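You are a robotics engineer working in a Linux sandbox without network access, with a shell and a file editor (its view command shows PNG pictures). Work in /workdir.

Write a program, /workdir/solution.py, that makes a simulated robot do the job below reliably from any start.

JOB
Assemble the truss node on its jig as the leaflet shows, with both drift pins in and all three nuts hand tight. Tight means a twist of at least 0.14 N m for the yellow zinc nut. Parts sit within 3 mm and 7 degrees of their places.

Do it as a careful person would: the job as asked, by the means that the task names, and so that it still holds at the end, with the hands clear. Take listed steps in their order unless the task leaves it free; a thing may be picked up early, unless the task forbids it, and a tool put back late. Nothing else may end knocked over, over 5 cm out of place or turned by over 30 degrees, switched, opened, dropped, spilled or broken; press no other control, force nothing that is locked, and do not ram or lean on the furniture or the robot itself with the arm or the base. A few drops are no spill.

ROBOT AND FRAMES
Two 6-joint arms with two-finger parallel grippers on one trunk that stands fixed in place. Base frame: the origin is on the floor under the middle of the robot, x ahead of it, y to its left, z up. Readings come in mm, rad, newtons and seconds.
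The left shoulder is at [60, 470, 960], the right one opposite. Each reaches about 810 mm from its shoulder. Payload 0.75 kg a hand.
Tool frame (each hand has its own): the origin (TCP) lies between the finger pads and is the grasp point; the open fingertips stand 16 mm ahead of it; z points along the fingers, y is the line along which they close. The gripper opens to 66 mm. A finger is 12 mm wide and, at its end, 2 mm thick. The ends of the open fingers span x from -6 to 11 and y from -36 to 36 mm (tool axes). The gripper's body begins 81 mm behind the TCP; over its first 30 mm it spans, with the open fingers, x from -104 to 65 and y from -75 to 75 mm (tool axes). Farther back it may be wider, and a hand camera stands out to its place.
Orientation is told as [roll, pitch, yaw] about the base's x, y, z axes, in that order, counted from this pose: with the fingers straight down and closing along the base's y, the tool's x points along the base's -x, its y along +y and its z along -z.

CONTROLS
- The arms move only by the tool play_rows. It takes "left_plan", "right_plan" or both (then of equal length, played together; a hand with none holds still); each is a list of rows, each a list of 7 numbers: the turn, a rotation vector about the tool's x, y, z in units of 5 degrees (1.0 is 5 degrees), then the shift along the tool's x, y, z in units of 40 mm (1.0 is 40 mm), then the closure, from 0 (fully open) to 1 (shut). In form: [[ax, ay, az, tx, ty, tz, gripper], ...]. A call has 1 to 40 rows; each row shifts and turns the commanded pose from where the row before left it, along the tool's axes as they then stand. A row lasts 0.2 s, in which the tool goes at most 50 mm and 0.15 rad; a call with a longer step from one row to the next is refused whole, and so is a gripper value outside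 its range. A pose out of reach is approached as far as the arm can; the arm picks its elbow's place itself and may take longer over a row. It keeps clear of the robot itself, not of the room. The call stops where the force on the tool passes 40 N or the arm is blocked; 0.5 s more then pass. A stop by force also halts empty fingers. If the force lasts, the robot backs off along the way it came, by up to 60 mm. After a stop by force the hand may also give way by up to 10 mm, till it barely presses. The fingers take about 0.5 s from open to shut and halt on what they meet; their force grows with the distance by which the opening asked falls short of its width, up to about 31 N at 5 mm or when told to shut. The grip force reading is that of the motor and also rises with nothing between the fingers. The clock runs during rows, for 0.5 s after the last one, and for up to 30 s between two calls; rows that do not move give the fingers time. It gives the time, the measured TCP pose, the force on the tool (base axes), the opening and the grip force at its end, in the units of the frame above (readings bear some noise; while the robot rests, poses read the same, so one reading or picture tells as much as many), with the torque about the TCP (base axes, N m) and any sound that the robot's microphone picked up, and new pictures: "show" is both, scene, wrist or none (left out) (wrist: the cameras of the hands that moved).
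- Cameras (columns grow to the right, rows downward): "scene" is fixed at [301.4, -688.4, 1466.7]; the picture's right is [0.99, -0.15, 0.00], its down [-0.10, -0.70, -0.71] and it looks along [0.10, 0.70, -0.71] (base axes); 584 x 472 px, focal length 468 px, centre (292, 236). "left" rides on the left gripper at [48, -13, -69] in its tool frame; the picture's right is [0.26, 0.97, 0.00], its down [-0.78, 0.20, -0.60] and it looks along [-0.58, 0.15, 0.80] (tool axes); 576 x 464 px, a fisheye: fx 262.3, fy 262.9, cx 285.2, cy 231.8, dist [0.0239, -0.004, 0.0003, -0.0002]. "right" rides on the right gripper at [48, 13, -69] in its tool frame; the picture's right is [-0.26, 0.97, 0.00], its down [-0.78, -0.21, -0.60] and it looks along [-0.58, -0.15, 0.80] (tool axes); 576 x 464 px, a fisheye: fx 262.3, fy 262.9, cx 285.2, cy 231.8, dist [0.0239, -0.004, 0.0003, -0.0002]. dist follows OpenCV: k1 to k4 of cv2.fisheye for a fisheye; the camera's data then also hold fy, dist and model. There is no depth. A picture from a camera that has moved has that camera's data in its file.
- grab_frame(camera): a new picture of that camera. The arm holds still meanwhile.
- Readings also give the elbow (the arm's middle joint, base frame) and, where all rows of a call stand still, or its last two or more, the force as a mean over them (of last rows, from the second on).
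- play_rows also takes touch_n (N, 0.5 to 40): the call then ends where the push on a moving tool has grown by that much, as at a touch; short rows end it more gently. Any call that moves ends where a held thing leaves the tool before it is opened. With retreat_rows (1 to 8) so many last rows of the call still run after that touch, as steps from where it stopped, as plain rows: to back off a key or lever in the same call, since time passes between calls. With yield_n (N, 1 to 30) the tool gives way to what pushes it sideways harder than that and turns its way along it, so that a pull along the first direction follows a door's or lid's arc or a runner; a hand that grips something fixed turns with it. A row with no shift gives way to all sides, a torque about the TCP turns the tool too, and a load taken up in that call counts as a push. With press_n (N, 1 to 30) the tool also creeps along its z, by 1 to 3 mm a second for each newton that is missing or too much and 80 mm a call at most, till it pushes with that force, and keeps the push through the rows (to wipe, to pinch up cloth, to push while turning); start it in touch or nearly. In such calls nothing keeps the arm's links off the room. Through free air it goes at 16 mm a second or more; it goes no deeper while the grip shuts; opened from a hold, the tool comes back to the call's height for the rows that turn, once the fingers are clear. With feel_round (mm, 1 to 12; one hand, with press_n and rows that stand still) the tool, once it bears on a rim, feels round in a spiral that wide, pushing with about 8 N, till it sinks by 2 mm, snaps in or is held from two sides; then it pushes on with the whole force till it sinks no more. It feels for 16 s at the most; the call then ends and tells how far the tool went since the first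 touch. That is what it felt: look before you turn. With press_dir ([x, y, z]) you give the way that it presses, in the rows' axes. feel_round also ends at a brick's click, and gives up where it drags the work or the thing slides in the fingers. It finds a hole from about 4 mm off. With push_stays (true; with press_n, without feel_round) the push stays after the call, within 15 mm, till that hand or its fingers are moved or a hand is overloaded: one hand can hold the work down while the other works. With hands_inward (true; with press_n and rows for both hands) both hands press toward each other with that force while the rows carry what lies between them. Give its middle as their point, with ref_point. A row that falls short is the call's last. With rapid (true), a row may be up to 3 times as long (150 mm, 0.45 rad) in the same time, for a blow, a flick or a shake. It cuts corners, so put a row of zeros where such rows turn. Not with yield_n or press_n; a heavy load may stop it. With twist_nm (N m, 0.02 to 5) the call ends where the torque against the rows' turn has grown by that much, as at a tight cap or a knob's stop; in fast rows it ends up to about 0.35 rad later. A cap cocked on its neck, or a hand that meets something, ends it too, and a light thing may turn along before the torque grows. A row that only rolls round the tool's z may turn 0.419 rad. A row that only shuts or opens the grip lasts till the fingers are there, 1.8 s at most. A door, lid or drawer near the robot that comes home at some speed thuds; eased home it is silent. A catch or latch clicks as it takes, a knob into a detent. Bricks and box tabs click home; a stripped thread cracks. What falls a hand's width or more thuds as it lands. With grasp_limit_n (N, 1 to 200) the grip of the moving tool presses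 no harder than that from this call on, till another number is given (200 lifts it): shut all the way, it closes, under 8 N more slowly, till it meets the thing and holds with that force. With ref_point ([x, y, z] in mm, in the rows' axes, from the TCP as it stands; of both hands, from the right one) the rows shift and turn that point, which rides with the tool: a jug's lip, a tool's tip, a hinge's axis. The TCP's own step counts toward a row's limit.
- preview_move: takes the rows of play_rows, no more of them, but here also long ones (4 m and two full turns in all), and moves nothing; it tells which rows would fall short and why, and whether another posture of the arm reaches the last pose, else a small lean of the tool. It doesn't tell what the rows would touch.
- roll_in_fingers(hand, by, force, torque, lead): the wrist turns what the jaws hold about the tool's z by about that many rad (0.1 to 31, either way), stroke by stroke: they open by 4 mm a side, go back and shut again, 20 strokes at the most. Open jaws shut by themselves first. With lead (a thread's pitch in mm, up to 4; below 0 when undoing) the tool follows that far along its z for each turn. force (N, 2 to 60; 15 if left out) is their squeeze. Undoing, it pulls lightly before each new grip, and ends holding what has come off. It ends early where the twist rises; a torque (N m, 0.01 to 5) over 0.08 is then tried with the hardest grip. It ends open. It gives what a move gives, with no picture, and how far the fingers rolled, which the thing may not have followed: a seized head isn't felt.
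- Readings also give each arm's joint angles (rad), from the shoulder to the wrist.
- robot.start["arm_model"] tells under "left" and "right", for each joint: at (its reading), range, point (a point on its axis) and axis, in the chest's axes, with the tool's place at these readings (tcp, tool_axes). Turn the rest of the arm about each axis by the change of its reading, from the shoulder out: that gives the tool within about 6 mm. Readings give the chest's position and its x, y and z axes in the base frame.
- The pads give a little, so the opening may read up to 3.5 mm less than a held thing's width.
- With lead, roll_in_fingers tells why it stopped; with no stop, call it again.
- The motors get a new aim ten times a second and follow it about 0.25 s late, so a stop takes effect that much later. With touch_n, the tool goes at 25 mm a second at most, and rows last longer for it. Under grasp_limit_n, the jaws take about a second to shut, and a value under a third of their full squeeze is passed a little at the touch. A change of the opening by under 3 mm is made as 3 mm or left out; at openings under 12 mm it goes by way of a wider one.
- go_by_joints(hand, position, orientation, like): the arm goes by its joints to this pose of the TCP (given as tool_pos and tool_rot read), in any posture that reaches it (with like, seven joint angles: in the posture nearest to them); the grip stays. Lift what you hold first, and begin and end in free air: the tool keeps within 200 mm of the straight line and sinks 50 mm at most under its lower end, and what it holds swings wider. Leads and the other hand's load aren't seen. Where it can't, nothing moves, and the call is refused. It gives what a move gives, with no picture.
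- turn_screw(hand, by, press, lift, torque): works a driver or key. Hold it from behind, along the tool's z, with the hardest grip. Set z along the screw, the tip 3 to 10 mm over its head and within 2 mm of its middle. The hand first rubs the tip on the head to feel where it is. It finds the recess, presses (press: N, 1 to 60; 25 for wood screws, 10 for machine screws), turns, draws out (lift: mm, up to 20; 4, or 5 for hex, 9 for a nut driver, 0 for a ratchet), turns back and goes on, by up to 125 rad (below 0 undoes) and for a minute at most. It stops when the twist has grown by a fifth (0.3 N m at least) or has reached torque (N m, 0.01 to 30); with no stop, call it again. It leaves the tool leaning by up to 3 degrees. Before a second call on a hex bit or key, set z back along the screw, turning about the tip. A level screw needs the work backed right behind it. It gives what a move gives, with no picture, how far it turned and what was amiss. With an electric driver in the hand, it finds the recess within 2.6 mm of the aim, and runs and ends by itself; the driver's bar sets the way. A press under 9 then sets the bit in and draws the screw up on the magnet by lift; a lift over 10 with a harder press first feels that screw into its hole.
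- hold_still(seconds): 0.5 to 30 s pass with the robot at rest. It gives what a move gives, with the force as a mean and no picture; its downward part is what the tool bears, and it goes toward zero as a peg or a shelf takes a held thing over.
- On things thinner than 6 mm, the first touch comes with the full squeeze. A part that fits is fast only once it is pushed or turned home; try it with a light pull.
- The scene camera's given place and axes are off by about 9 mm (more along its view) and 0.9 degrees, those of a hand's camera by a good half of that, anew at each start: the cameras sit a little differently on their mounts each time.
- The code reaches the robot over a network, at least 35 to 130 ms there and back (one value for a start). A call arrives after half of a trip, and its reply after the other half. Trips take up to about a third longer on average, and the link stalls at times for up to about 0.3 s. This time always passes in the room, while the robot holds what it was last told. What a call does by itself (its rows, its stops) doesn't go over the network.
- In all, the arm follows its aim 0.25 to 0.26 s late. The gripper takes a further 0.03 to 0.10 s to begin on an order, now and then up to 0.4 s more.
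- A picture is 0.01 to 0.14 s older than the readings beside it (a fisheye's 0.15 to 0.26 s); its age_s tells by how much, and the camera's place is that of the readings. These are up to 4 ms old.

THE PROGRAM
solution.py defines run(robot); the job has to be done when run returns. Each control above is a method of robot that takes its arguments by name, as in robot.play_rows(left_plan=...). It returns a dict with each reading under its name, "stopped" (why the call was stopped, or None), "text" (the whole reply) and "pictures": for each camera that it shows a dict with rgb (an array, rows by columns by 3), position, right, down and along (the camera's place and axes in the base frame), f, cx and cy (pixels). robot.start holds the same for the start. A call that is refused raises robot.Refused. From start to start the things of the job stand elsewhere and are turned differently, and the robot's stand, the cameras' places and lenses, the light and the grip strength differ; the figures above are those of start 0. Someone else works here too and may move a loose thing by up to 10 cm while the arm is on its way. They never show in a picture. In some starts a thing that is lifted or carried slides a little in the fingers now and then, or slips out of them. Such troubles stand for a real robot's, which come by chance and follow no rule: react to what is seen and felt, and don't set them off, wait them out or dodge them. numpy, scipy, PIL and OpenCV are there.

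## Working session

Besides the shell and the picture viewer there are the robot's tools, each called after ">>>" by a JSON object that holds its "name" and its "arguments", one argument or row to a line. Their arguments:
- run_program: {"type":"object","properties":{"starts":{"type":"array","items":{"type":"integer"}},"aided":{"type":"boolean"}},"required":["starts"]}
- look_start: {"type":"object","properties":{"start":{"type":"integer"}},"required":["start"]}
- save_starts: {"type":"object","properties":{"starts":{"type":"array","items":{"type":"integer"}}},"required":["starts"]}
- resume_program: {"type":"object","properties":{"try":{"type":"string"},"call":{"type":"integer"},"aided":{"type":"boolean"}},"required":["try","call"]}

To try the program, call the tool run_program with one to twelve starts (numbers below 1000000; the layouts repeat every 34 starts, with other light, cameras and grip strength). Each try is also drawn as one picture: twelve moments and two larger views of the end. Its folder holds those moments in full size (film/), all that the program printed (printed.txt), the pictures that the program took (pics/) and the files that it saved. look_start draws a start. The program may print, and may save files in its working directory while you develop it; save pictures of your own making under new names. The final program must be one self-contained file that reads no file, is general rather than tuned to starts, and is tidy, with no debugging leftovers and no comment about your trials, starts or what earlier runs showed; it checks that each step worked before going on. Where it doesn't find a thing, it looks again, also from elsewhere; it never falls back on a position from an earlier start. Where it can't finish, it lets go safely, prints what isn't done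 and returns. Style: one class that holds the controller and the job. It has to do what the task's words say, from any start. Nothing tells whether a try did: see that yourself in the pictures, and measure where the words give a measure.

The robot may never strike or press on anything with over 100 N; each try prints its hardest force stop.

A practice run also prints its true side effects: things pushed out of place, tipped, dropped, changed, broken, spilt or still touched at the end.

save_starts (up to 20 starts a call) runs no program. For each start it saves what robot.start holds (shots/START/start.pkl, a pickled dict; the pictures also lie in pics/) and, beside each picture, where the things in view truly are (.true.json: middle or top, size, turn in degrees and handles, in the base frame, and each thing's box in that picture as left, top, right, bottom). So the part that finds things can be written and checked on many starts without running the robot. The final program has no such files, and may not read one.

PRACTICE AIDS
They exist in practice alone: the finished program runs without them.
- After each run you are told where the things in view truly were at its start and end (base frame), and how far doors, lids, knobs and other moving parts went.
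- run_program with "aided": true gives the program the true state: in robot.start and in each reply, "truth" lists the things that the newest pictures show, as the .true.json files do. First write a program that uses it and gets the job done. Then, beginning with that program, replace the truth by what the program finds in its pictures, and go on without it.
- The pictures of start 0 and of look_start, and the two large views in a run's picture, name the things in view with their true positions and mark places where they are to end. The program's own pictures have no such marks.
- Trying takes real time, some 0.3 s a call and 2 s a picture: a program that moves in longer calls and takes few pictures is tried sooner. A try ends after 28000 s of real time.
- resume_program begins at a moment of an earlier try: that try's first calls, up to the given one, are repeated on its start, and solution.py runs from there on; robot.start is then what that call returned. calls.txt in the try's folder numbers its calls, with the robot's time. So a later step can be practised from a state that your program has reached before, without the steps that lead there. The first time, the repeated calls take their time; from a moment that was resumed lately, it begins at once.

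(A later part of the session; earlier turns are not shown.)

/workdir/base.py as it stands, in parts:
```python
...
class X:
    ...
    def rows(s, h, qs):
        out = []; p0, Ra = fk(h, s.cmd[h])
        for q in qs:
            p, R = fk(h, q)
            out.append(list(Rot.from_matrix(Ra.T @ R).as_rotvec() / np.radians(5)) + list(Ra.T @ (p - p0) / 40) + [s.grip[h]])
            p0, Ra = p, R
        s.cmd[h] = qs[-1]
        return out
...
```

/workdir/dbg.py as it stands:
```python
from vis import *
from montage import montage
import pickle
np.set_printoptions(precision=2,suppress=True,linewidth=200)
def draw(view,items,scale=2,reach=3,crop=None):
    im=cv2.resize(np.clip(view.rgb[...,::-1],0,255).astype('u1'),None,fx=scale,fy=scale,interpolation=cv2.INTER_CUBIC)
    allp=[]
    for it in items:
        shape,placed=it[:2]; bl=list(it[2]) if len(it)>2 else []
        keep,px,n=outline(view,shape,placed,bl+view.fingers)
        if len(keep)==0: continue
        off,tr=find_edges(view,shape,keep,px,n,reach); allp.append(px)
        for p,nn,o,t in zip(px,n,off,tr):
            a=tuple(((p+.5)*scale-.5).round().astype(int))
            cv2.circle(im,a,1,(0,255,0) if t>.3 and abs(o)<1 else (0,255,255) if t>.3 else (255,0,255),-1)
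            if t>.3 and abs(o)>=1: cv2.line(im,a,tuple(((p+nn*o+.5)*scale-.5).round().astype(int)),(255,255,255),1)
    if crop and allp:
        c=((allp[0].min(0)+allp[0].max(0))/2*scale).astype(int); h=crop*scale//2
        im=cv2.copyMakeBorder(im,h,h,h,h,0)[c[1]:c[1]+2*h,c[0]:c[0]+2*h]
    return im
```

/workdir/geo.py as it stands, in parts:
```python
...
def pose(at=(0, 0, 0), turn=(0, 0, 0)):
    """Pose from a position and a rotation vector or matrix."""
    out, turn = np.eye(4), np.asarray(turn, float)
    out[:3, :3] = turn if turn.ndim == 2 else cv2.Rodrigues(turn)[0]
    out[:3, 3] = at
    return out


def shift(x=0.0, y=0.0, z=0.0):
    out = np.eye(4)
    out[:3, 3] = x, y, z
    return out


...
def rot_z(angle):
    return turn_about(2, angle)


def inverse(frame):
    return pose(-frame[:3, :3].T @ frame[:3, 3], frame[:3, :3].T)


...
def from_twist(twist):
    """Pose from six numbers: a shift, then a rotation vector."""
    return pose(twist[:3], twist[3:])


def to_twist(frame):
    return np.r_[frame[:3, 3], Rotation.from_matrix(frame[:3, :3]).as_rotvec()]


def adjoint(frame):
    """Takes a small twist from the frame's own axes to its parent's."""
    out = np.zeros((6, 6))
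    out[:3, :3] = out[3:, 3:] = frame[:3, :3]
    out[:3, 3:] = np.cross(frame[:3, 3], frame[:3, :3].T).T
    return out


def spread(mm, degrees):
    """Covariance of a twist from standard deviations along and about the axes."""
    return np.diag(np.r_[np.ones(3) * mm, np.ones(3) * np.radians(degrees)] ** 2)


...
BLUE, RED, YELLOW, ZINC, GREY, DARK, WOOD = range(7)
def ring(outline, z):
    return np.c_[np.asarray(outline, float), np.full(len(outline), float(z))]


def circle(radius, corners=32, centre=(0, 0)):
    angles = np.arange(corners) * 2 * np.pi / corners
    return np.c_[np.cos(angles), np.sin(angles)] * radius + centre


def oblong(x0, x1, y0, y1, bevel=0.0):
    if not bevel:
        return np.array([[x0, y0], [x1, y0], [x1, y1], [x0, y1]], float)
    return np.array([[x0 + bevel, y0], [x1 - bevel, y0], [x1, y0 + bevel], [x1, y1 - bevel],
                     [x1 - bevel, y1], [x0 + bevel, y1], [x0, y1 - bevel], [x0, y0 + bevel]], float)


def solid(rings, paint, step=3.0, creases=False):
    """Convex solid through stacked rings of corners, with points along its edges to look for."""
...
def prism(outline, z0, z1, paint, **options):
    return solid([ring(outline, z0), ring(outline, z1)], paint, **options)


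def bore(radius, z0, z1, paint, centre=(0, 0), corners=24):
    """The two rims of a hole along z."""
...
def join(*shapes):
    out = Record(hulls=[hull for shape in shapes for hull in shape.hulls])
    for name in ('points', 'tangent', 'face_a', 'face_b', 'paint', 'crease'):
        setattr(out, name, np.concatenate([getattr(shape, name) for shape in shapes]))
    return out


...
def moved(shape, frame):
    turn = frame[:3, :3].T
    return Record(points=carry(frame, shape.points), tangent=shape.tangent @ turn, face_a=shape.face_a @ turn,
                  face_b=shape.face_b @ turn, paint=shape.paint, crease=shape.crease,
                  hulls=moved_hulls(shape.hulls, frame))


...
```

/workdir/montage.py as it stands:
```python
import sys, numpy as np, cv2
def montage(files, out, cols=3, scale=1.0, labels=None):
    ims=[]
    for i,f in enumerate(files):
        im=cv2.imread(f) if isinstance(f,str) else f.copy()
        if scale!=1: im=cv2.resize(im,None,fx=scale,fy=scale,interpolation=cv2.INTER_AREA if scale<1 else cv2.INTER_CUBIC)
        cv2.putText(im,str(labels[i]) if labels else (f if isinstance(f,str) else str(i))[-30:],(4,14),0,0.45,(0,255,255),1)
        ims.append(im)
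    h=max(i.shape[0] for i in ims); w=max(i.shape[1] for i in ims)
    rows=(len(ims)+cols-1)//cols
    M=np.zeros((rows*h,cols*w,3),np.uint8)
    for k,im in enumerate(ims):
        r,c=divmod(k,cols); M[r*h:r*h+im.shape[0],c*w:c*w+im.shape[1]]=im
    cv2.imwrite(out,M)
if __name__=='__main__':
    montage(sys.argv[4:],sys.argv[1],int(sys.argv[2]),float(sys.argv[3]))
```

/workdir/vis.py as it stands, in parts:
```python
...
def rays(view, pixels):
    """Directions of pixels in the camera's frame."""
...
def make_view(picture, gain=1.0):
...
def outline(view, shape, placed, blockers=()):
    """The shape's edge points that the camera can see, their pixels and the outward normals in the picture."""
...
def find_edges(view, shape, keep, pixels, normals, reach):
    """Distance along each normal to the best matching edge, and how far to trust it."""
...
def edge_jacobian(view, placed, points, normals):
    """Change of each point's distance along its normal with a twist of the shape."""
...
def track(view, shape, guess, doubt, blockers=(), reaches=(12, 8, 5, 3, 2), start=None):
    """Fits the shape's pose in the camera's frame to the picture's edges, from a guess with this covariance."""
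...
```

View /workdir/tmp/a.png

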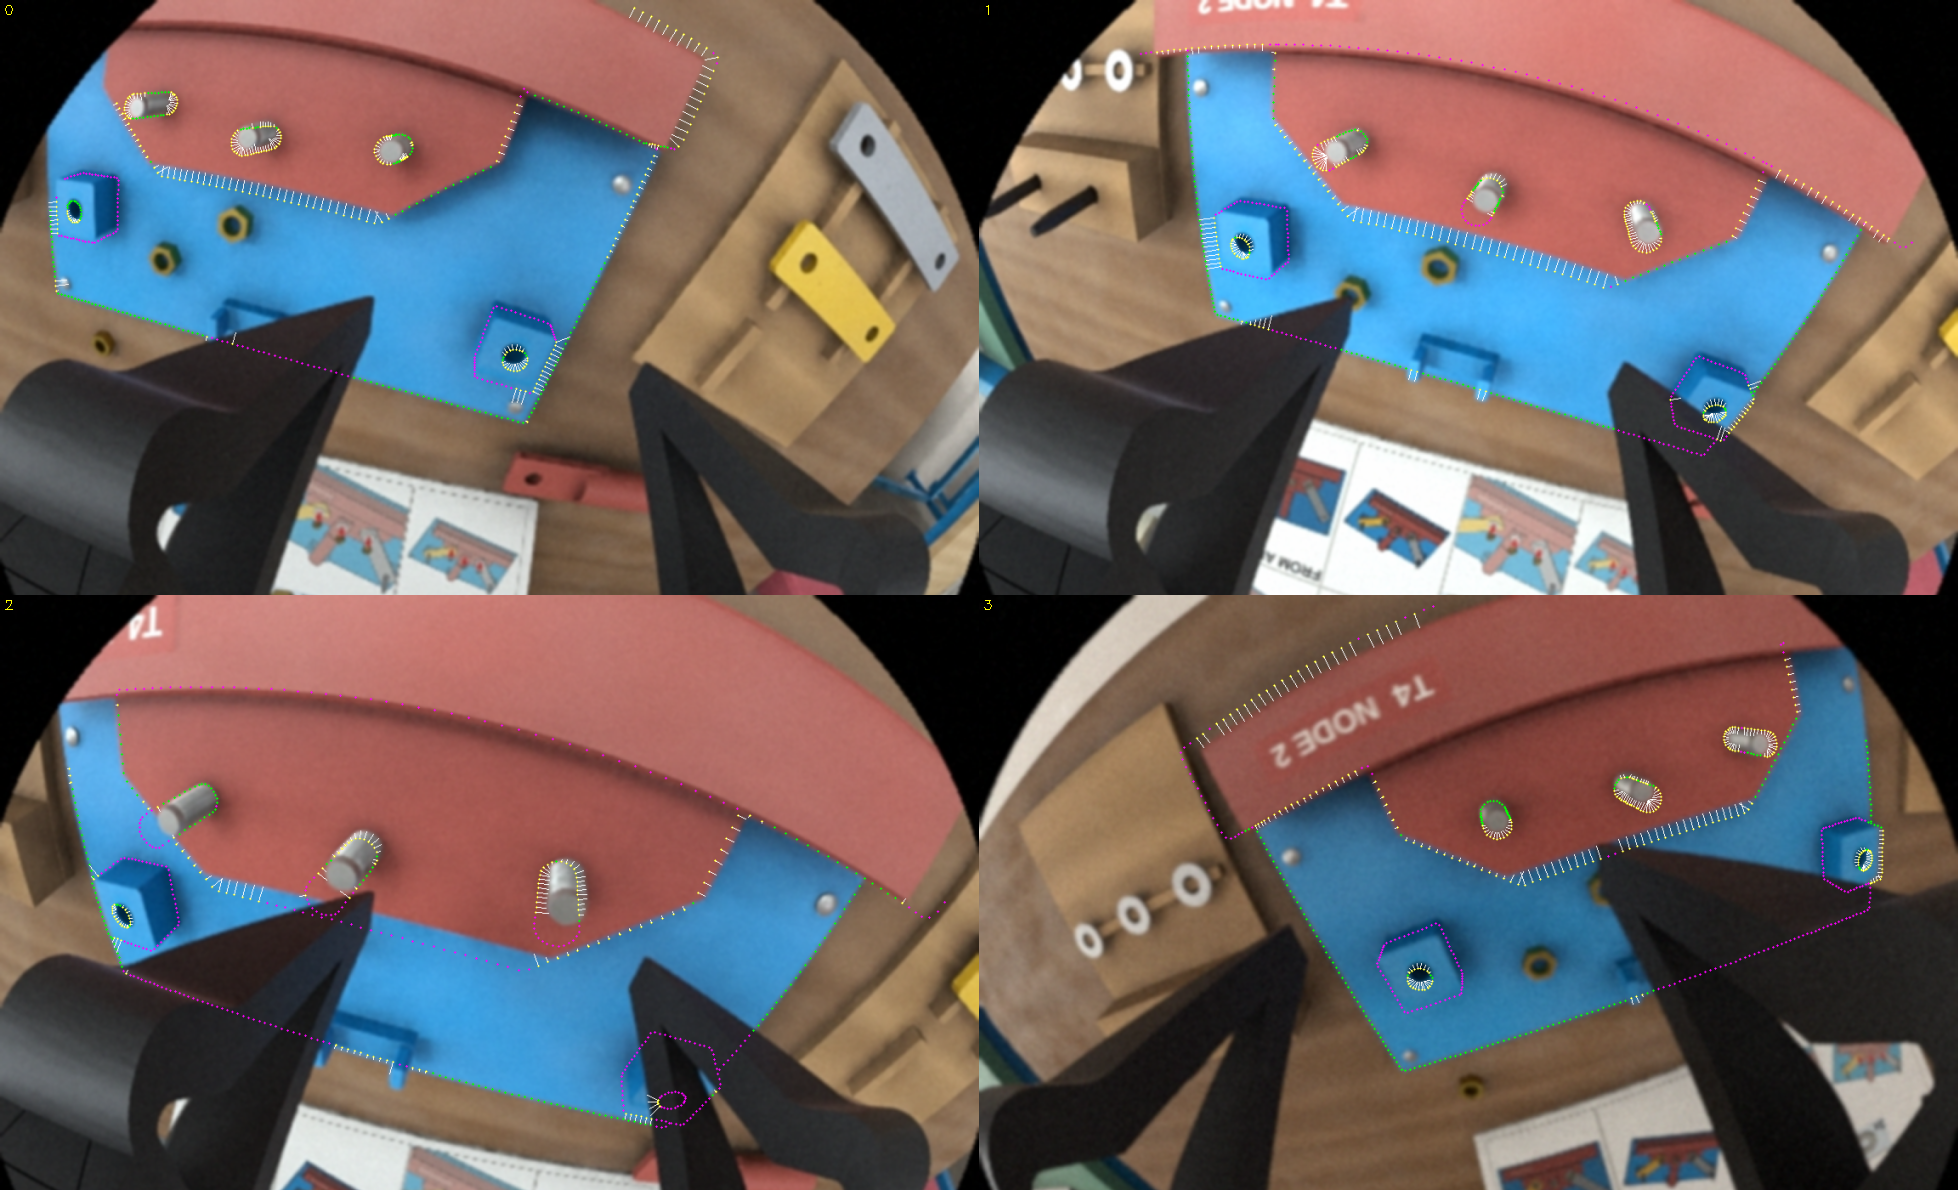

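```bash
cd /workdir; cat > ba.py <<'E'
from dbg import *
def bundle(views,poses,make,P,free,reaches,doubts=None,blockers=None,intr=False,sig=10,verbose=True):
    P=dict(P); poses=list(poses); g0=list(poses); n=len(free)+(3 if intr else 0); P00=dict(P)
    for reach in reaches:
        S=make(P); dS=[]
        for k in free:
            Q=dict(P); Q[k]+=1e-4; dS.append((make(Q).points-S.points)/1e-4)
        dS=np.array(dS); rows=[]
        for i,(v,T) in enumerate(zip(views,poses)):
            keep,px,nm=outline(v,S,T,v.fingers+(blockers[i] if blockers else []))
            off,tr=find_edges(v,S,keep,px,nm,reach); Jp=edge_jacobian(v,T,S.points[keep],nm)
            Js=np.einsum('pkc,kc->kp',dS[:,keep],Jp[:,:3])
            if intr: Js=np.c_[Js,nm,((px-v.centre)*nm).sum(1)/262]
            rows.append((off,tr,Jp,Js,keep))
        N=n+6*len(views); x=np.zeros(N)
        for width in np.geomspace(reach,max(.5,reach/5),5):
            H=np.zeros((N,N)); b=np.zeros(N); H[:n,:n]+=np.eye(n)/sig**2; b[:len(free)]+=[(P00[k]-P[k])/sig**2 for k in free]; R=[]
            for i,(off,tr,Jp,Js,keep) in enumerate(rows):
                idx=np.r_[:n,n+6*i:n+6*i+6]; J=np.c_[Js,Jp]; r=off-J@x[idx]; w=tr/(1+(r/width)**2)**2/(width**2)/3
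                H[np.ix_(idx,idx)]+=(J.T*w)@J; b[idx]+=(J.T*w)@off; R.append(r[(tr>.5)&(abs(r)<1.5)])
                pr=np.linalg.inv(doubts[i]) if doubts else np.linalg.inv(spread(100,20)); s=idx[n:]
                H[np.ix_(s,s)]+=pr; b[s]+=pr@to_twist(inverse(poses[i])@g0[i])
            x=np.linalg.solve(H,b)
        for k,d in zip(free,x): P[k]+=d
        if intr:
            for v in views: v.centre=v.centre+x[n-3:n-1]; v.focal=v.focal+x[n-1]
        poses=[T@from_twist(x[n+6*i:n+6*i+6]) for i,T in enumerate(poses)]
    sd=np.sqrt(np.diag(np.linalg.inv(H)))
    if verbose:
        print('rms',np.concatenate(R).std().round(3),'n',[len(r) for r in R])
        print(' '.join(f'{k}={P[k]:.2f}({s:.2f})' for k,s in zip(free,sd)))
        if intr: print(views[0].centre,views[0].focal)
    return P,poses
E
cat > tmp/jm.py <<'E'
from ba import *
P0=dict(px0=-125,px1=125,py=190,pz=752,pb=1.0,cx0=-115,cx1=-70,cy=180,cz0=752,cz1=797,cb=3,gx1=-30,gx2=12,gy1=110,gy2=68,gz0=765,gz1=773,
 s1x=-25,s1y=65,s2x=-17,s2y=0,s3x=-25,s3y=-65,sr=6,sz=798,sc=0.8,b1x=67,b1y=157,b2x=45.7,b2y=-135.7,bw=17,bz=773,br=6)
def jig(P,step=4):
    p=Record(**P); o=oblong(p.px0,p.px1,-p.py,p.py)
    parts=[solid([ring(o,740),ring(o,p.pz-p.pb),ring(o-p.pb*np.sign(o),p.pz)],BLUE,step=step*1.013),
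      moved(prism(oblong(p.cz0,p.cz1,p.cx0,p.cx1,p.cb),-p.cy,p.cy,RED,step=step*1.013),pose(turn=[[0,1,0],[0,0,1],[1,0,0]])),
      prism([(p.cx1-1,-p.gy1),(p.gx1,-p.gy1),(p.gx2,-p.gy2),(p.gx2,p.gy2),(p.gx1,p.gy1),(p.cx1-1,p.gy1)],p.gz0,p.gz1,RED,step=step*1.013)]
    for c in [(p.s1x,p.s1y),(p.s2x,p.s2y),(p.s3x,p.s3y)]: parts.append(solid([ring(circle(p.sr,24,c),p.gz1),ring(circle(p.sr,24,c),p.sz-p.sc),ring(circle(p.sr-p.sc,24,c),p.sz)],GREY,step=2.013))
    for x,y in [(p.b1x,p.b1y),(p.b2x,p.b2y)]: parts+=[prism(oblong(x-p.bw,x+p.bw,y-p.bw,y+p.bw),p.pz,p.bz,BLUE,step=step*1.013,creases=True),bore(p.br,p.pz,p.bz,BLUE,(x,y))]
    return join(*parts)
if __name__=='__main__':
    V=pickle.load(open('tmp/V7.pkl','rb')); S=jig(P0); J=shift(463,-40)
    idx=list(range(15))+list(range(29,35)); views=[make_view(V[i]['pic']) for i in idx]; poses=[]
    for v in views:
        g=inverse(v.frame)@J; A=adjoint(inverse(g)); poses.append(track(v,S,g,A@spread(15,4)@A.T,reaches=(30,30,20,20,12,8)).placed)
    free=[k for k in P0 if k not in('py','cz0','pz','sc')]
    P,poses=bundle(views,poses,jig,P0,free,(12,12,8,8,6,5,4,3,3,2,2))
    pickle.dump((P,poses,idx),open('tmp/jig1.pkl','wb'))
    for v,T in zip(views,poses): print(to_twist(inverse(v.frame)@J@inverse(T))*[1,1,1,57,57,57])
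    S=jig(P); montage([draw(views[i],[(S,poses[i])],reach=5)[:650] for i in (3,5,7,12)],'tmp/a.png',2,0.85)
    bundle(views,poses,jig,P,free,(2,2,2),intr=True)
E
time python3 tmp/jm.py
```

```text
rms 0.394 n [483, 520, 407, 433, 332, 285, 90, 76, 180, 155, 176, 374, 429, 327, 334, 472, 345, 118, 284, 250, 563]
px0=-119.73(2.99) px1=127.69(2.99) pb=0.63(0.22) cx0=-115.34(2.99) cx1=-66.80(2.99) cy=175.67(0.09) cz1=791.00(0.31) cb=1.76(0.30) gx1=-32.92(2.99) gx2=7.97(2.99) gy1=112.05(0.13) gy2=71.07(0.15) gz0=766.74(0.40) gz1=775.66(0.16) s1x=-25.60(2.99) s1y=65.66(0.09) s2x=-18.06(2.99) s2y=-0.26(0.09) s3x=-25.66(2.99) s3y=-65.95(0.12) sr=5.71(0.03) sz=797.07(0.17) b1x=63.86(2.99) b1y=155.22(0.10) b2x=43.17(2.99) b2y=-134.57(0.11) bw=18.33(0.05) bz=775.29(0.11) br=6.44(0.05)
[-28.76  -8.76  -2.48  -1.01  -1.54   1.54]
[-24.56  -9.21   4.38  -0.97  -1.61   1.63]
[-18.55  10.47   9.92  -1.1   -1.17   1.8 ]
[-26.01  -7.19   2.06  -1.03  -1.64   1.58]
[-14.41   3.31  13.23  -1.06  -1.14   1.9 ]
[-13.22  -2.86  14.21  -1.17  -1.32   2.02]
[-18.15   9.03  -4.18   1.46   1.5    0.39]
[-14.96   7.45  -1.98   1.53   1.03   0.77]
[-13.79   0.46   2.61   0.65  -1.32   1.48]
[-16.78  -3.09  11.05  -1.06  -1.37   1.91]
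[ -3.68 -25.94 -18.44  -0.27  -1.9    1.26]
[11.01 11.57 10.43 -0.55 -0.82  2.15]
[-7.79 16.16 13.31 -0.97 -0.94  1.95]
[-29.19  -0.72  -2.34  -1.07  -1.49   1.54]
[23.1  -5.93 -2.97  0.15 -1.05  1.98]
[-10.82  18.87  20.22   2.43  -0.43   2.94]
[-13.59  20.99  17.42   2.14  -0.95   3.53]
[ 5.73 -3.51  4.09 -2.65 -3.98  3.44]
[-18.94   4.54   8.03   0.22   0.66   4.17]
[-23.09   3.03   0.86   0.1   -0.67   4.76]
[-11.5  -12.65  -0.08  -2.12   0.18   4.14]
rms 0.394 n [485, 520, 406, 434, 331, 286, 90, 77, 180, 155, 176, 372, 431, 327, 335, 471, 344, 117, 284, 247, 560]
px0=-119.76(2.99) px1=127.81(2.99) pb=0.73(0.23) cx0=-115.39(2.99) cx1=-66.80(2.99) cy=175.72(0.10) cz1=790.88(0.32) cb=1.73(0.31) gx1=-32.95(2.99) gx2=7.96(2.99) gy1=112.05(0.13) gy2=71.06(0.15) gz0=766.73(0.40) gz1=775.70(0.17) s1x=-25.63(2.99) s1y=65.66(0.09) s2x=-18.08(2.99) s2y=-0.27(0.10) s3x=-25.68(2.99) s3y=-65.97(0.12) sr=5.71(0.03) sz=797.11(0.18) b1x=63.87(2.99) b1y=155.21(0.11) b2x=43.19(2.99) b2y=-134.59(0.11) bw=18.33(0.05) bz=775.29(0.11) br=6.43(0.05)
[284.85 232.01] [262.73 263.33]
real	0m9.935s
user	0m11.658s
sys	0m0.160s
```

View /workdir/tmp/a.png

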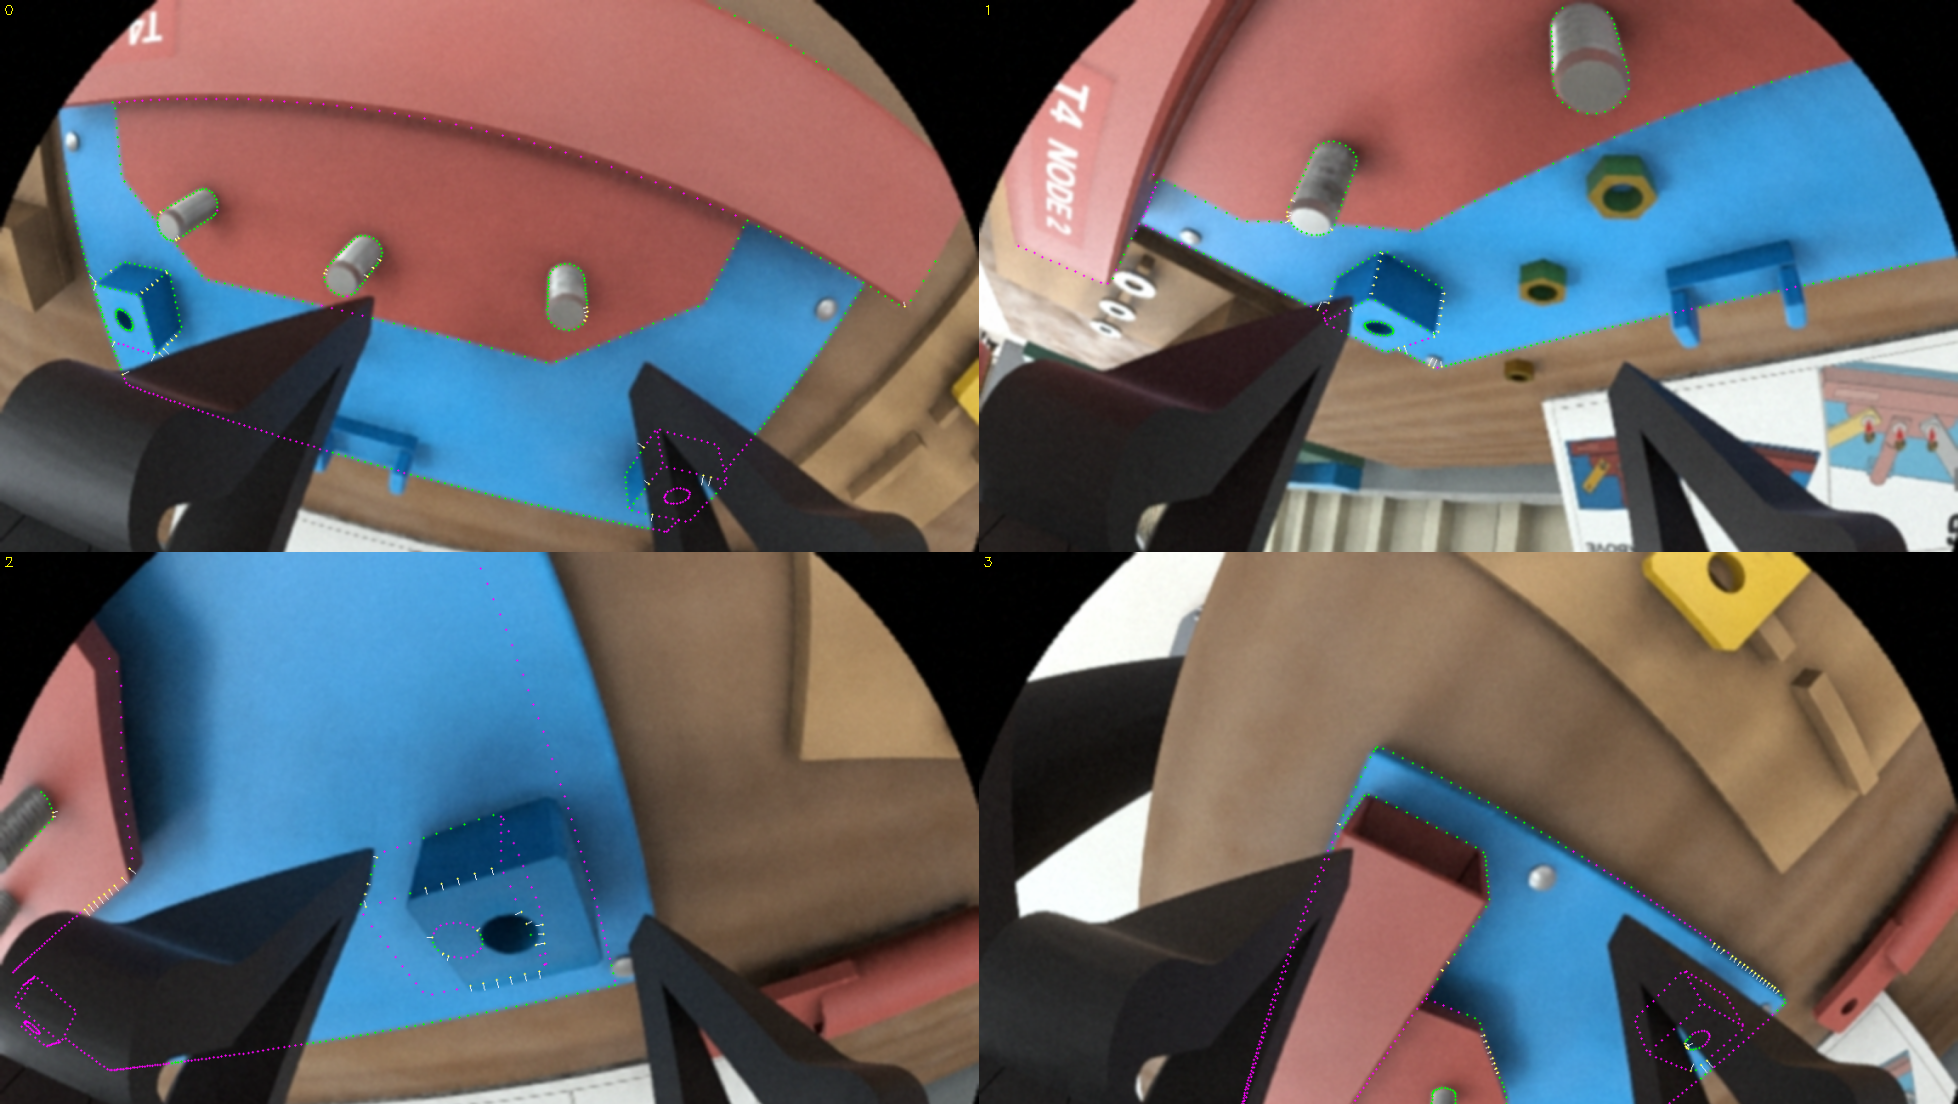

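```bash
cd /workdir; cat > tmp/jm2.py <<'E'
from ba import *
from tmp.jm import jig
P,poses,idx=pickle.load(open('tmp/jig1.pkl','rb'))
V=pickle.load(open('tmp/V7.pkl','rb')); views=[make_view(V[i]['pic']) for i in idx]
# jig offset + per-camera rotation from good views
J=shift(463,-40); good=[i for i in range(len(idx)) if idx[i] not in (6,7,8,31)]
E=[J@inverse(poses[i]) for i in range(len(idx))]
for i in range(len(idx)):
    if i in good: continue
    ref={6:2,7:2,8:5,17:16}[i]
    C=views[i].frame@shift(); dR=views[ref].frame[:3,:3].T@E[ref][:3,:3]
    T=pose(views[i].frame[:3,3]+E[ref][:3,3]-views[ref].frame[:3,3],views[i].frame[:3,:3]@dR)
    g=inverse(T)@J; A=adjoint(inverse(g)); poses[i]=track(views[i],jig(P),g,A@spread(4,1)@A.T).placed
P.update(n1x=495-440,n1y=-41+42,n2x=529-440,n2y=-93+42,n3x=626-440,n3y=-175+42,na=11,nh=10,nr=5.5,bz2=P['bz'],sx=100,st=6,sy=25,sz0=763,se=8,sz1=785,sc=1.0,y1=np.radians(-89+90),y2=np.radians(176+90),y3=np.radians(-173+90))
def make(P):
    p=Record(**P); out=[jig(P)]
    for x,y,z,a in [(p.n1x,p.n1y,752,p.y1),(p.n2x,p.n2y,752,p.y2),(p.n3x,p.n3y,740,p.y3)]:
        out.append(moved(join(prism(circle(p.na,6),0,p.nh,ZINC,step=2.03,creases=True),bore(p.nr,0,p.nh,ZINC)),shift(x,y,z)@rot_z(a)))
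    out.append(prism(oblong(p.sx-p.st,p.sx+p.st,-p.sy,p.sy),752,p.sz0,BLUE,creases=True,step=3.07))
    for s in (-1,1): out.append(prism(oblong(p.sx-p.st,p.sx+p.st,s*p.sy,s*(p.sy-p.se)),p.sz0,p.sz1,BLUE,creases=True,step=3.07))
    return join(*out)
# coarse nut places by back projection
v=views[0]; C=inverse(poses[0])
for k,px,z in [('n1',(138,133),757),('n2',(96,153),757),('n3',(61,201),745),('s',(132,183),760)]:
    d=C[:3,:3]@rays(v,px); q=C[:3,3]+d*(z-C[2,3])/d[2]; print(k,q)
    if k!='s': P[k+'x'],P[k+'y']=q[:2]
free=[k for k in P if k not in('py','cz0','pz','bz2','px0')]
P,poses=bundle(views,poses,make,P,free,(8,8,6,5,4,3,3,2,2,2),sig=5)
print('scale',np.hypot(626-495,175-41)/np.hypot(P['n3x']-P['n1x'],P['n3y']-P['n1y']), 'jig at',495-P['n1x'],-41-P['n1y'],626-P['n3x'],-175-P['n3y'])
pickle.dump((P,poses,idx),open('tmp/jig2.pkl','wb'))
S=make(P); montage([draw(views[i],[(S,poses[i])],reach=5,scale=3)[y:y+600,x:x+900] for i,x,y in ((9,200,100),(5,700,0),(7,600,300),(17,400,100))],'tmp/a.png',2,1)
E
time python3 tmp/jm2.py
```

```text
n1 [ 41.93 -20.38 757.  ]
n2 [ 74.84 -72.14 757.  ]
n3 [ 166.97 -149.89  745.  ]
s [ 98.23 -22.75 760.  ]
rms 0.414 n [723, 731, 687, 511, 593, 596, 193, 165, 458, 428, 176, 481, 689, 330, 439, 648, 629, 507, 433, 419, 726]
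px1=127.68(0.19) pb=0.81(0.17) cx0=-115.32(0.12) cx1=-66.79(0.15) cy=175.68(0.09) cz1=790.87(0.27) cb=1.69(0.29) gx1=-32.89(0.20) gx2=8.01(0.14) gy1=112.06(0.11) gy2=71.11(0.13) gz0=766.80(0.28) gz1=775.50(0.11) s1x=-25.56(0.14) s1y=65.64(0.08) s2x=-18.04(0.14) s2y=-0.16(0.07) s3x=-25.67(0.14) s3y=-65.93(0.10) sr=5.67(0.02) sz=797.49(0.33) sc=1.33(0.35) b1x=63.82(0.15) b1y=155.26(0.07) b2x=43.15(0.15) b2y=-134.49(0.09) bw=18.33(0.04) bz=775.17(0.08) br=6.57(0.04) n1x=40.15(0.14) n1y=-20.45(0.06) n2x=73.32(0.15) n2y=-71.05(0.07) n3x=168.36(0.24) n3y=-151.44(0.15) na=10.64(0.03) nh=9.08(0.07) nr=5.74(0.04) sx=100.62(0.17) st=8.24(0.08) sy=24.80(0.07) sz0=761.64(0.10) se=6.24(0.11) sz1=779.29(0.10) y1=0.01(0.01) y2=4.64(0.01) y3=-1.46(0.03)
scale 1.0223981913482996 jig at 454.8458376306684 -20.552013425902956 457.6411735444576 -23.560538305663243
real	0m7.936s
user	0m9.386s
sys	0m0.147s
```

View /workdir/tmp/a.png

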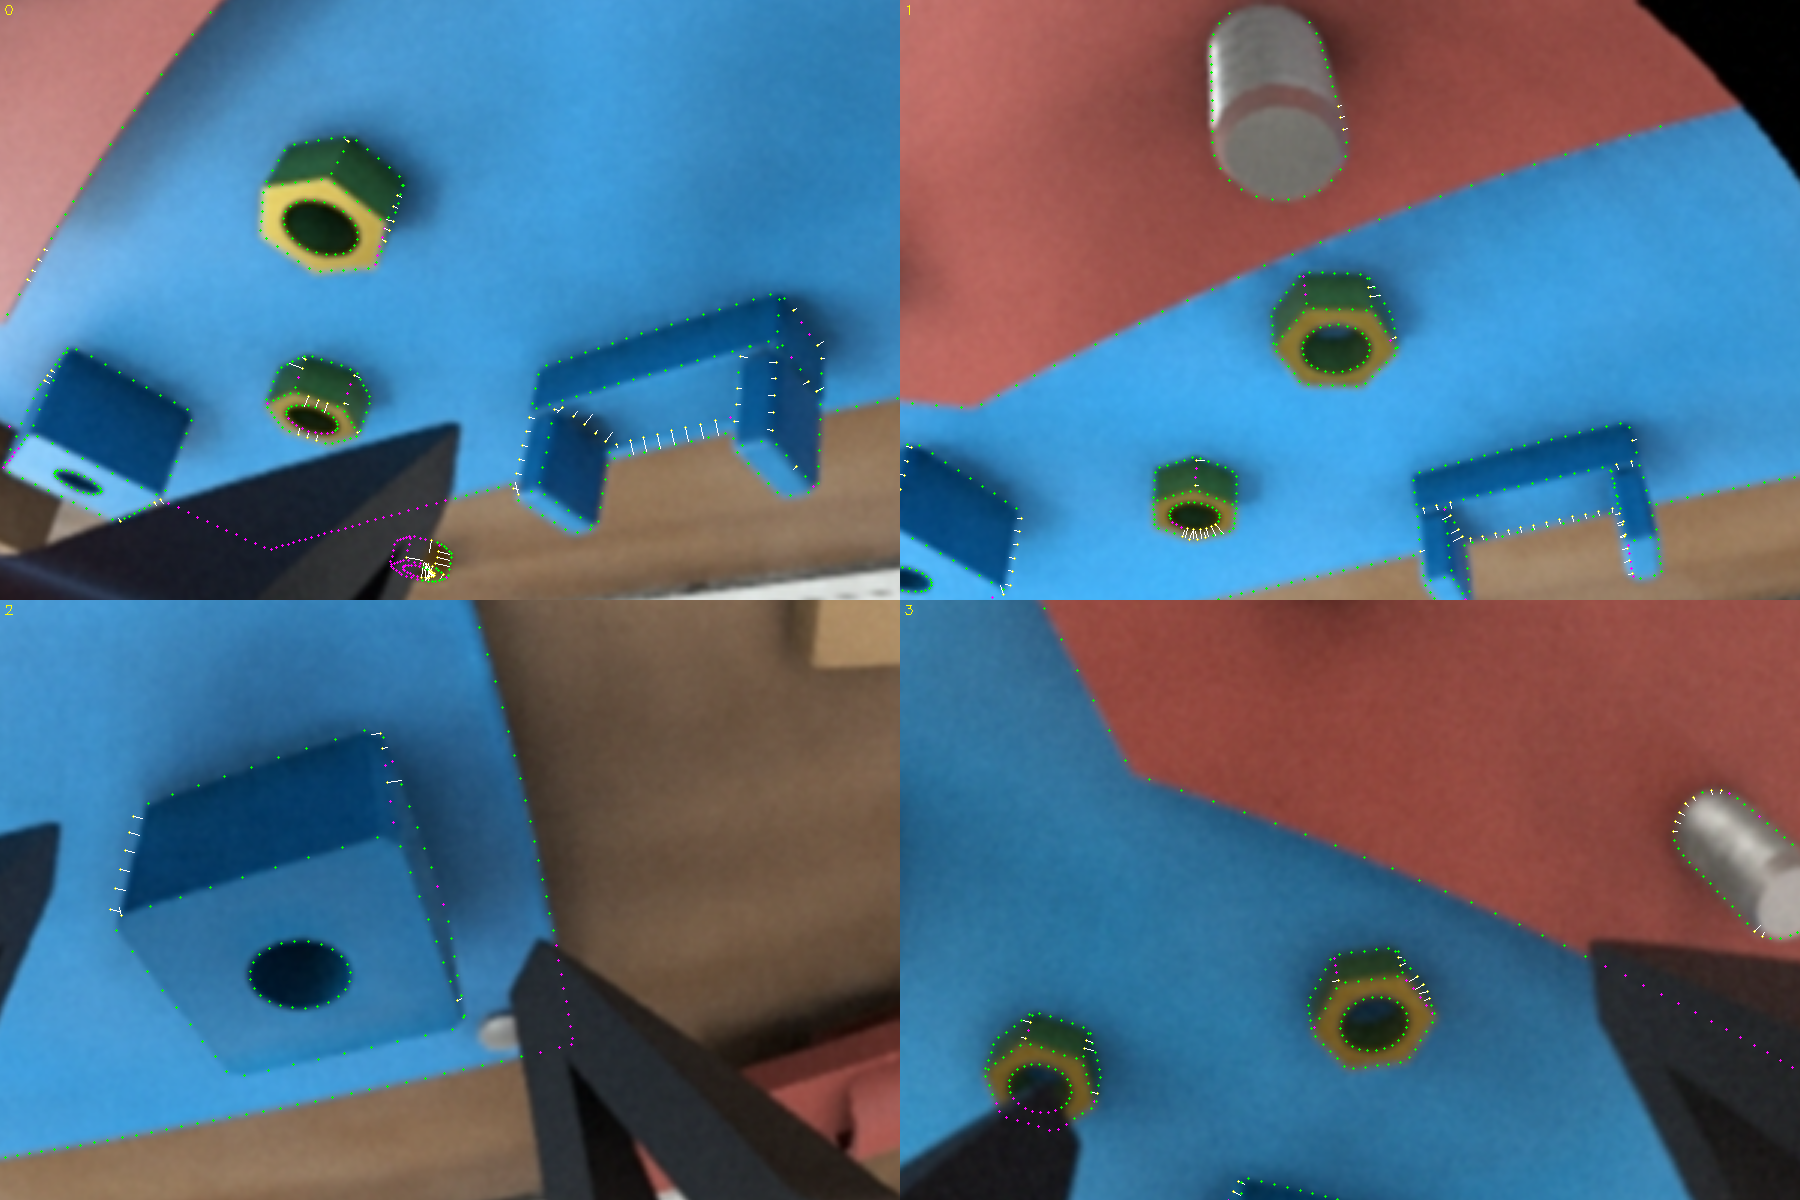

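```bash
cd /workdir
cat > tmp/jm3.py <<'E'
from ba import *
P,poses,idx=pickle.load(open('tmp/jig2.pkl','rb'))
V=pickle.load(open('tmp/V7.pkl','rb')); views=[make_view(V[i]['pic']) for i in idx]
k=195/190
for n in P:
    if n in('y1','y2','y3'): continue
    P[n]=752+(P[n]-752)*k if P[n]>700 else P[n]*k
for T in poses:
    C=inverse(T); C[:3,3]=(C[:3,3]-[0,0,752])*k+[0,0,752]; T[:]=inverse(C)
P.update(sc=2,sr2=5,pbz=1.0,cbz=2,sr0=5.8)
def make(P,step=4.05):
    p=Record(**P); o=oblong(p.px0,p.px1,-p.py,p.py)
    parts=[solid([ring(o,740),ring(o,p.pz-p.pb),ring(o-p.pb*np.sign(o),p.pz)],BLUE,step=step),
      moved(prism(oblong(p.cz0,p.cz1,p.cx0,p.cx1,p.cb),-p.cy,p.cy,RED,step=step),pose(turn=[[0,1,0],[0,0,1],[1,0,0]])),
      prism([(p.cx1-1,-p.gy1),(p.gx1,-p.gy1),(p.gx2,-p.gy2),(p.gx2,p.gy2),(p.gx1,p.gy1),(p.cx1-1,p.gy1)],p.gz0,p.gz1,RED,step=step)]
    for c in [(p.s1x,p.s1y),(p.s2x,p.s2y),(p.s3x,p.s3y)]: parts.append(solid([ring(circle(p.sr,24,c),p.gz1),ring(circle(p.sr,24,c),p.sz-p.sc),ring(circle(p.sr2,24,c),p.sz)],GREY,step=2.013,creases=True))
    for x,y in [(p.b1x,p.b1y),(p.b2x,p.b2y)]: parts+=[prism(oblong(x-p.bw,x+p.bw,y-p.bw,y+p.bw),p.pz,p.bz,BLUE,step=step,creases=True),bore(p.br,p.pz,p.bz,BLUE,(x,y))]
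    for x,y,z,a in [(p.n1x,p.n1y,752,p.y1),(p.n2x,p.n2y,752,p.y2),(p.n3x,p.n3y,740,p.y3)]:
        parts.append(moved(join(prism(circle(p.na,6),0,p.nh,ZINC,step=2.03,creases=True),bore(p.nr,0,p.nh,ZINC)),shift(x,y,z)@rot_z(a)))
    parts.append(prism(oblong(p.sx-p.st,p.sx+p.st,-p.sy,p.sy),752,p.sz0,BLUE,creases=True,step=3.07))
    for s in (-1,1): parts.append(prism(oblong(p.sx-p.st,p.sx+p.st,s*p.sy,s*(p.sy-p.se)),p.sz0,p.sz1,BLUE,creases=True,step=3.07))
    return join(*parts)
free=[k for k in P if k not in('py','cz0','pz','bz2','px0','pbz','cbz','sr0')]
P,poses=bundle(views,poses,make,P,free,(3,3,2,2,2),sig=5)
print('px0',P['px0'],'jig at',495-P['n1x'],-41-P['n1y'],529-P['n2x'],-93-P['n2y'],626-P['n3x'],-175-P['n3y'])
J=shift(495-P['n1x'],-41-P['n1y'])
pickle.dump((P,poses,idx,J),open('tmp/jig3.pkl','wb'))
for i,v,T in zip(idx,views,poses):
    C=J@inverse(T); print(i,(C[:3,3]-v.frame[:3,3]),np.degrees(Rotation.from_matrix(C[:3,:3]@v.frame[:3,:3].T).as_rotvec()),np.array(V[i]['o'][V[i]['h']+'_joint angles']))
E
time python3 tmp/jm3.py
```

```text
rms 0.402 n [784, 784, 728, 545, 621, 623, 211, 169, 468, 443, 193, 533, 733, 336, 485, 688, 673, 546, 465, 442, 765]
px1=131.17(0.19) pb=0.82(0.17) cx0=-118.29(0.12) cx1=-68.56(0.15) cy=180.29(0.09) cz1=791.91(0.27) cb=1.65(0.30) gx1=-33.71(0.21) gx2=8.28(0.14) gy1=114.97(0.12) gy2=72.99(0.14) gz0=767.27(0.30) gz1=776.08(0.11) s1x=-26.21(0.14) s1y=67.35(0.07) s2x=-18.43(0.14) s2y=-0.13(0.07) s3x=-26.29(0.14) s3y=-67.40(0.09) sr=5.89(0.02) sz=798.46(0.11) sc=4.51(0.51) b1x=65.61(0.15) b1y=159.34(0.08) b2x=44.36(0.15) b2y=-138.03(0.09) bw=18.82(0.04) bz=775.81(0.08) br=6.74(0.04) n1x=41.28(0.15) n1y=-21.00(0.06) n2x=75.36(0.15) n2y=-72.95(0.07) n3x=172.62(0.24) n3y=-155.31(0.15) na=10.93(0.03) nh=9.30(0.07) nr=5.90(0.04) sx=103.40(0.17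) st=8.46(0.08) sy=25.48(0.07) sz0=761.90(0.10) se=6.44(0.11) sz1=780.01(0.10) y1=0.00(0.01) y2=4.64(0.01) y3=-1.47(0.03) sr2=5.06(0.02)
px0 -122.88004344728279 jig at 453.72190236272985 -20.003030466047036 453.6437674740131 -20.054431172728357 453.3804108055401 -19.68792818944678
0 [-8.08 -6.88  2.31] [-0.03 -1.05 -2.22] [0.76 0.7  0.   0.97 0.   1.49 0.87]
1 [-9.61 -5.71  1.29] [ 0.23 -1.5  -2.04] [0.89 0.79 0.   0.86 0.   1.25 0.87]
2 [-9.97  0.6   1.82] [-0.56 -0.97 -2.17] [0.83 0.65 0.   1.31 0.   1.22 0.  ]
3 [-8.82 -5.7   1.2 ] [ 0.11 -1.36 -2.1 ] [0.87 0.78 0.   1.1  0.   1.11 0.87]
4 [-10.46   1.82  -0.97] [-0.11 -1.57 -2.01] [ 0.92  0.9   0.    0.97 -0.    0.96  0.  ]
5 [-10.32   1.8   -2.76] [ 0.18 -2.02 -1.74] [0.92 0.91 0.   1.   0.   0.64 0.  ]
6 [-9.68 -0.48  1.61] [-0.47 -1.12 -2.27] [0.64 0.89 0.   1.04 0.   1.25 0.  ]
7 [-10.31  -0.09   0.11] [ 0.01 -1.56 -2.18] [ 0.63  0.79  0.    1.29 -0.01  0.85  0.  ]
8 [-11.    -1.35  -0.43] [ 0.54 -1.62 -1.97] [0.74 0.89 0.   1.05 0.   0.79 0.35]
9 [-10.5    1.24  -2.55] [ 0.43 -1.98 -1.75] [ 0.77  0.95  0.    1.   -0.01  0.6   0.01]
10 [ 3.23 -7.82  2.14] [ 0.41 -0.54 -2.11] [0.71 0.79 0.   1.08 0.   1.3  2.26]
11 [-2.86  7.17  2.1 ] [-0.75 -0.39 -2.21] [ 0.82  0.65  0.    1.33 -0.    1.19 -1.22]
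12 [-7.71  4.18  2.34] [-0.68 -0.8  -2.19] [ 0.76  0.48  0.    1.67 -0.    1.02 -0.53]
13 [-7.92 -6.13  1.05] [-0.33 -0.77 -2.26] [0.89 0.66 0.   1.28 0.   1.39 0.87]
14 [5.16 3.93 2.71] [-0.31 -0.11 -2.24] [ 0.8   0.67  0.    1.22 -0.    1.28 -2.27]
29 [10.72 -1.18  0.78] [ 2.16  1.72 -2.68] [0.8  0.61 0.   1.13 0.   1.42 0.87]
30 [11.79 -0.46  2.3 ] [ 2.19  1.99 -3.04] [0.85 0.81 0.   1.05 0.   1.13 0.87]
31 [6.61 3.68 1.21] [ 2.67  1.98 -3.24] [0.78 0.81 0.   1.15 0.   0.95 0.  ]
32 [ 6.22  3.07 -0.57] [ 2.63  1.43 -3.06] [ 0.67  0.92  0.    0.96 -0.    1.29  0.  ]
33 [6.02 3.48 2.76] [ 2.66  2.51 -3.12] [ 0.9   0.9   0.    1.04 -0.01  0.84 -0.04]
34 [-1.77  2.87 -3.03] [ 2.59  2.03 -3.35] [ 0.73  0.58  0.    1.43  0.    1.17 -0.87]
real	0m4.277s
user	0m5.115s
sys	0m0.128s
```

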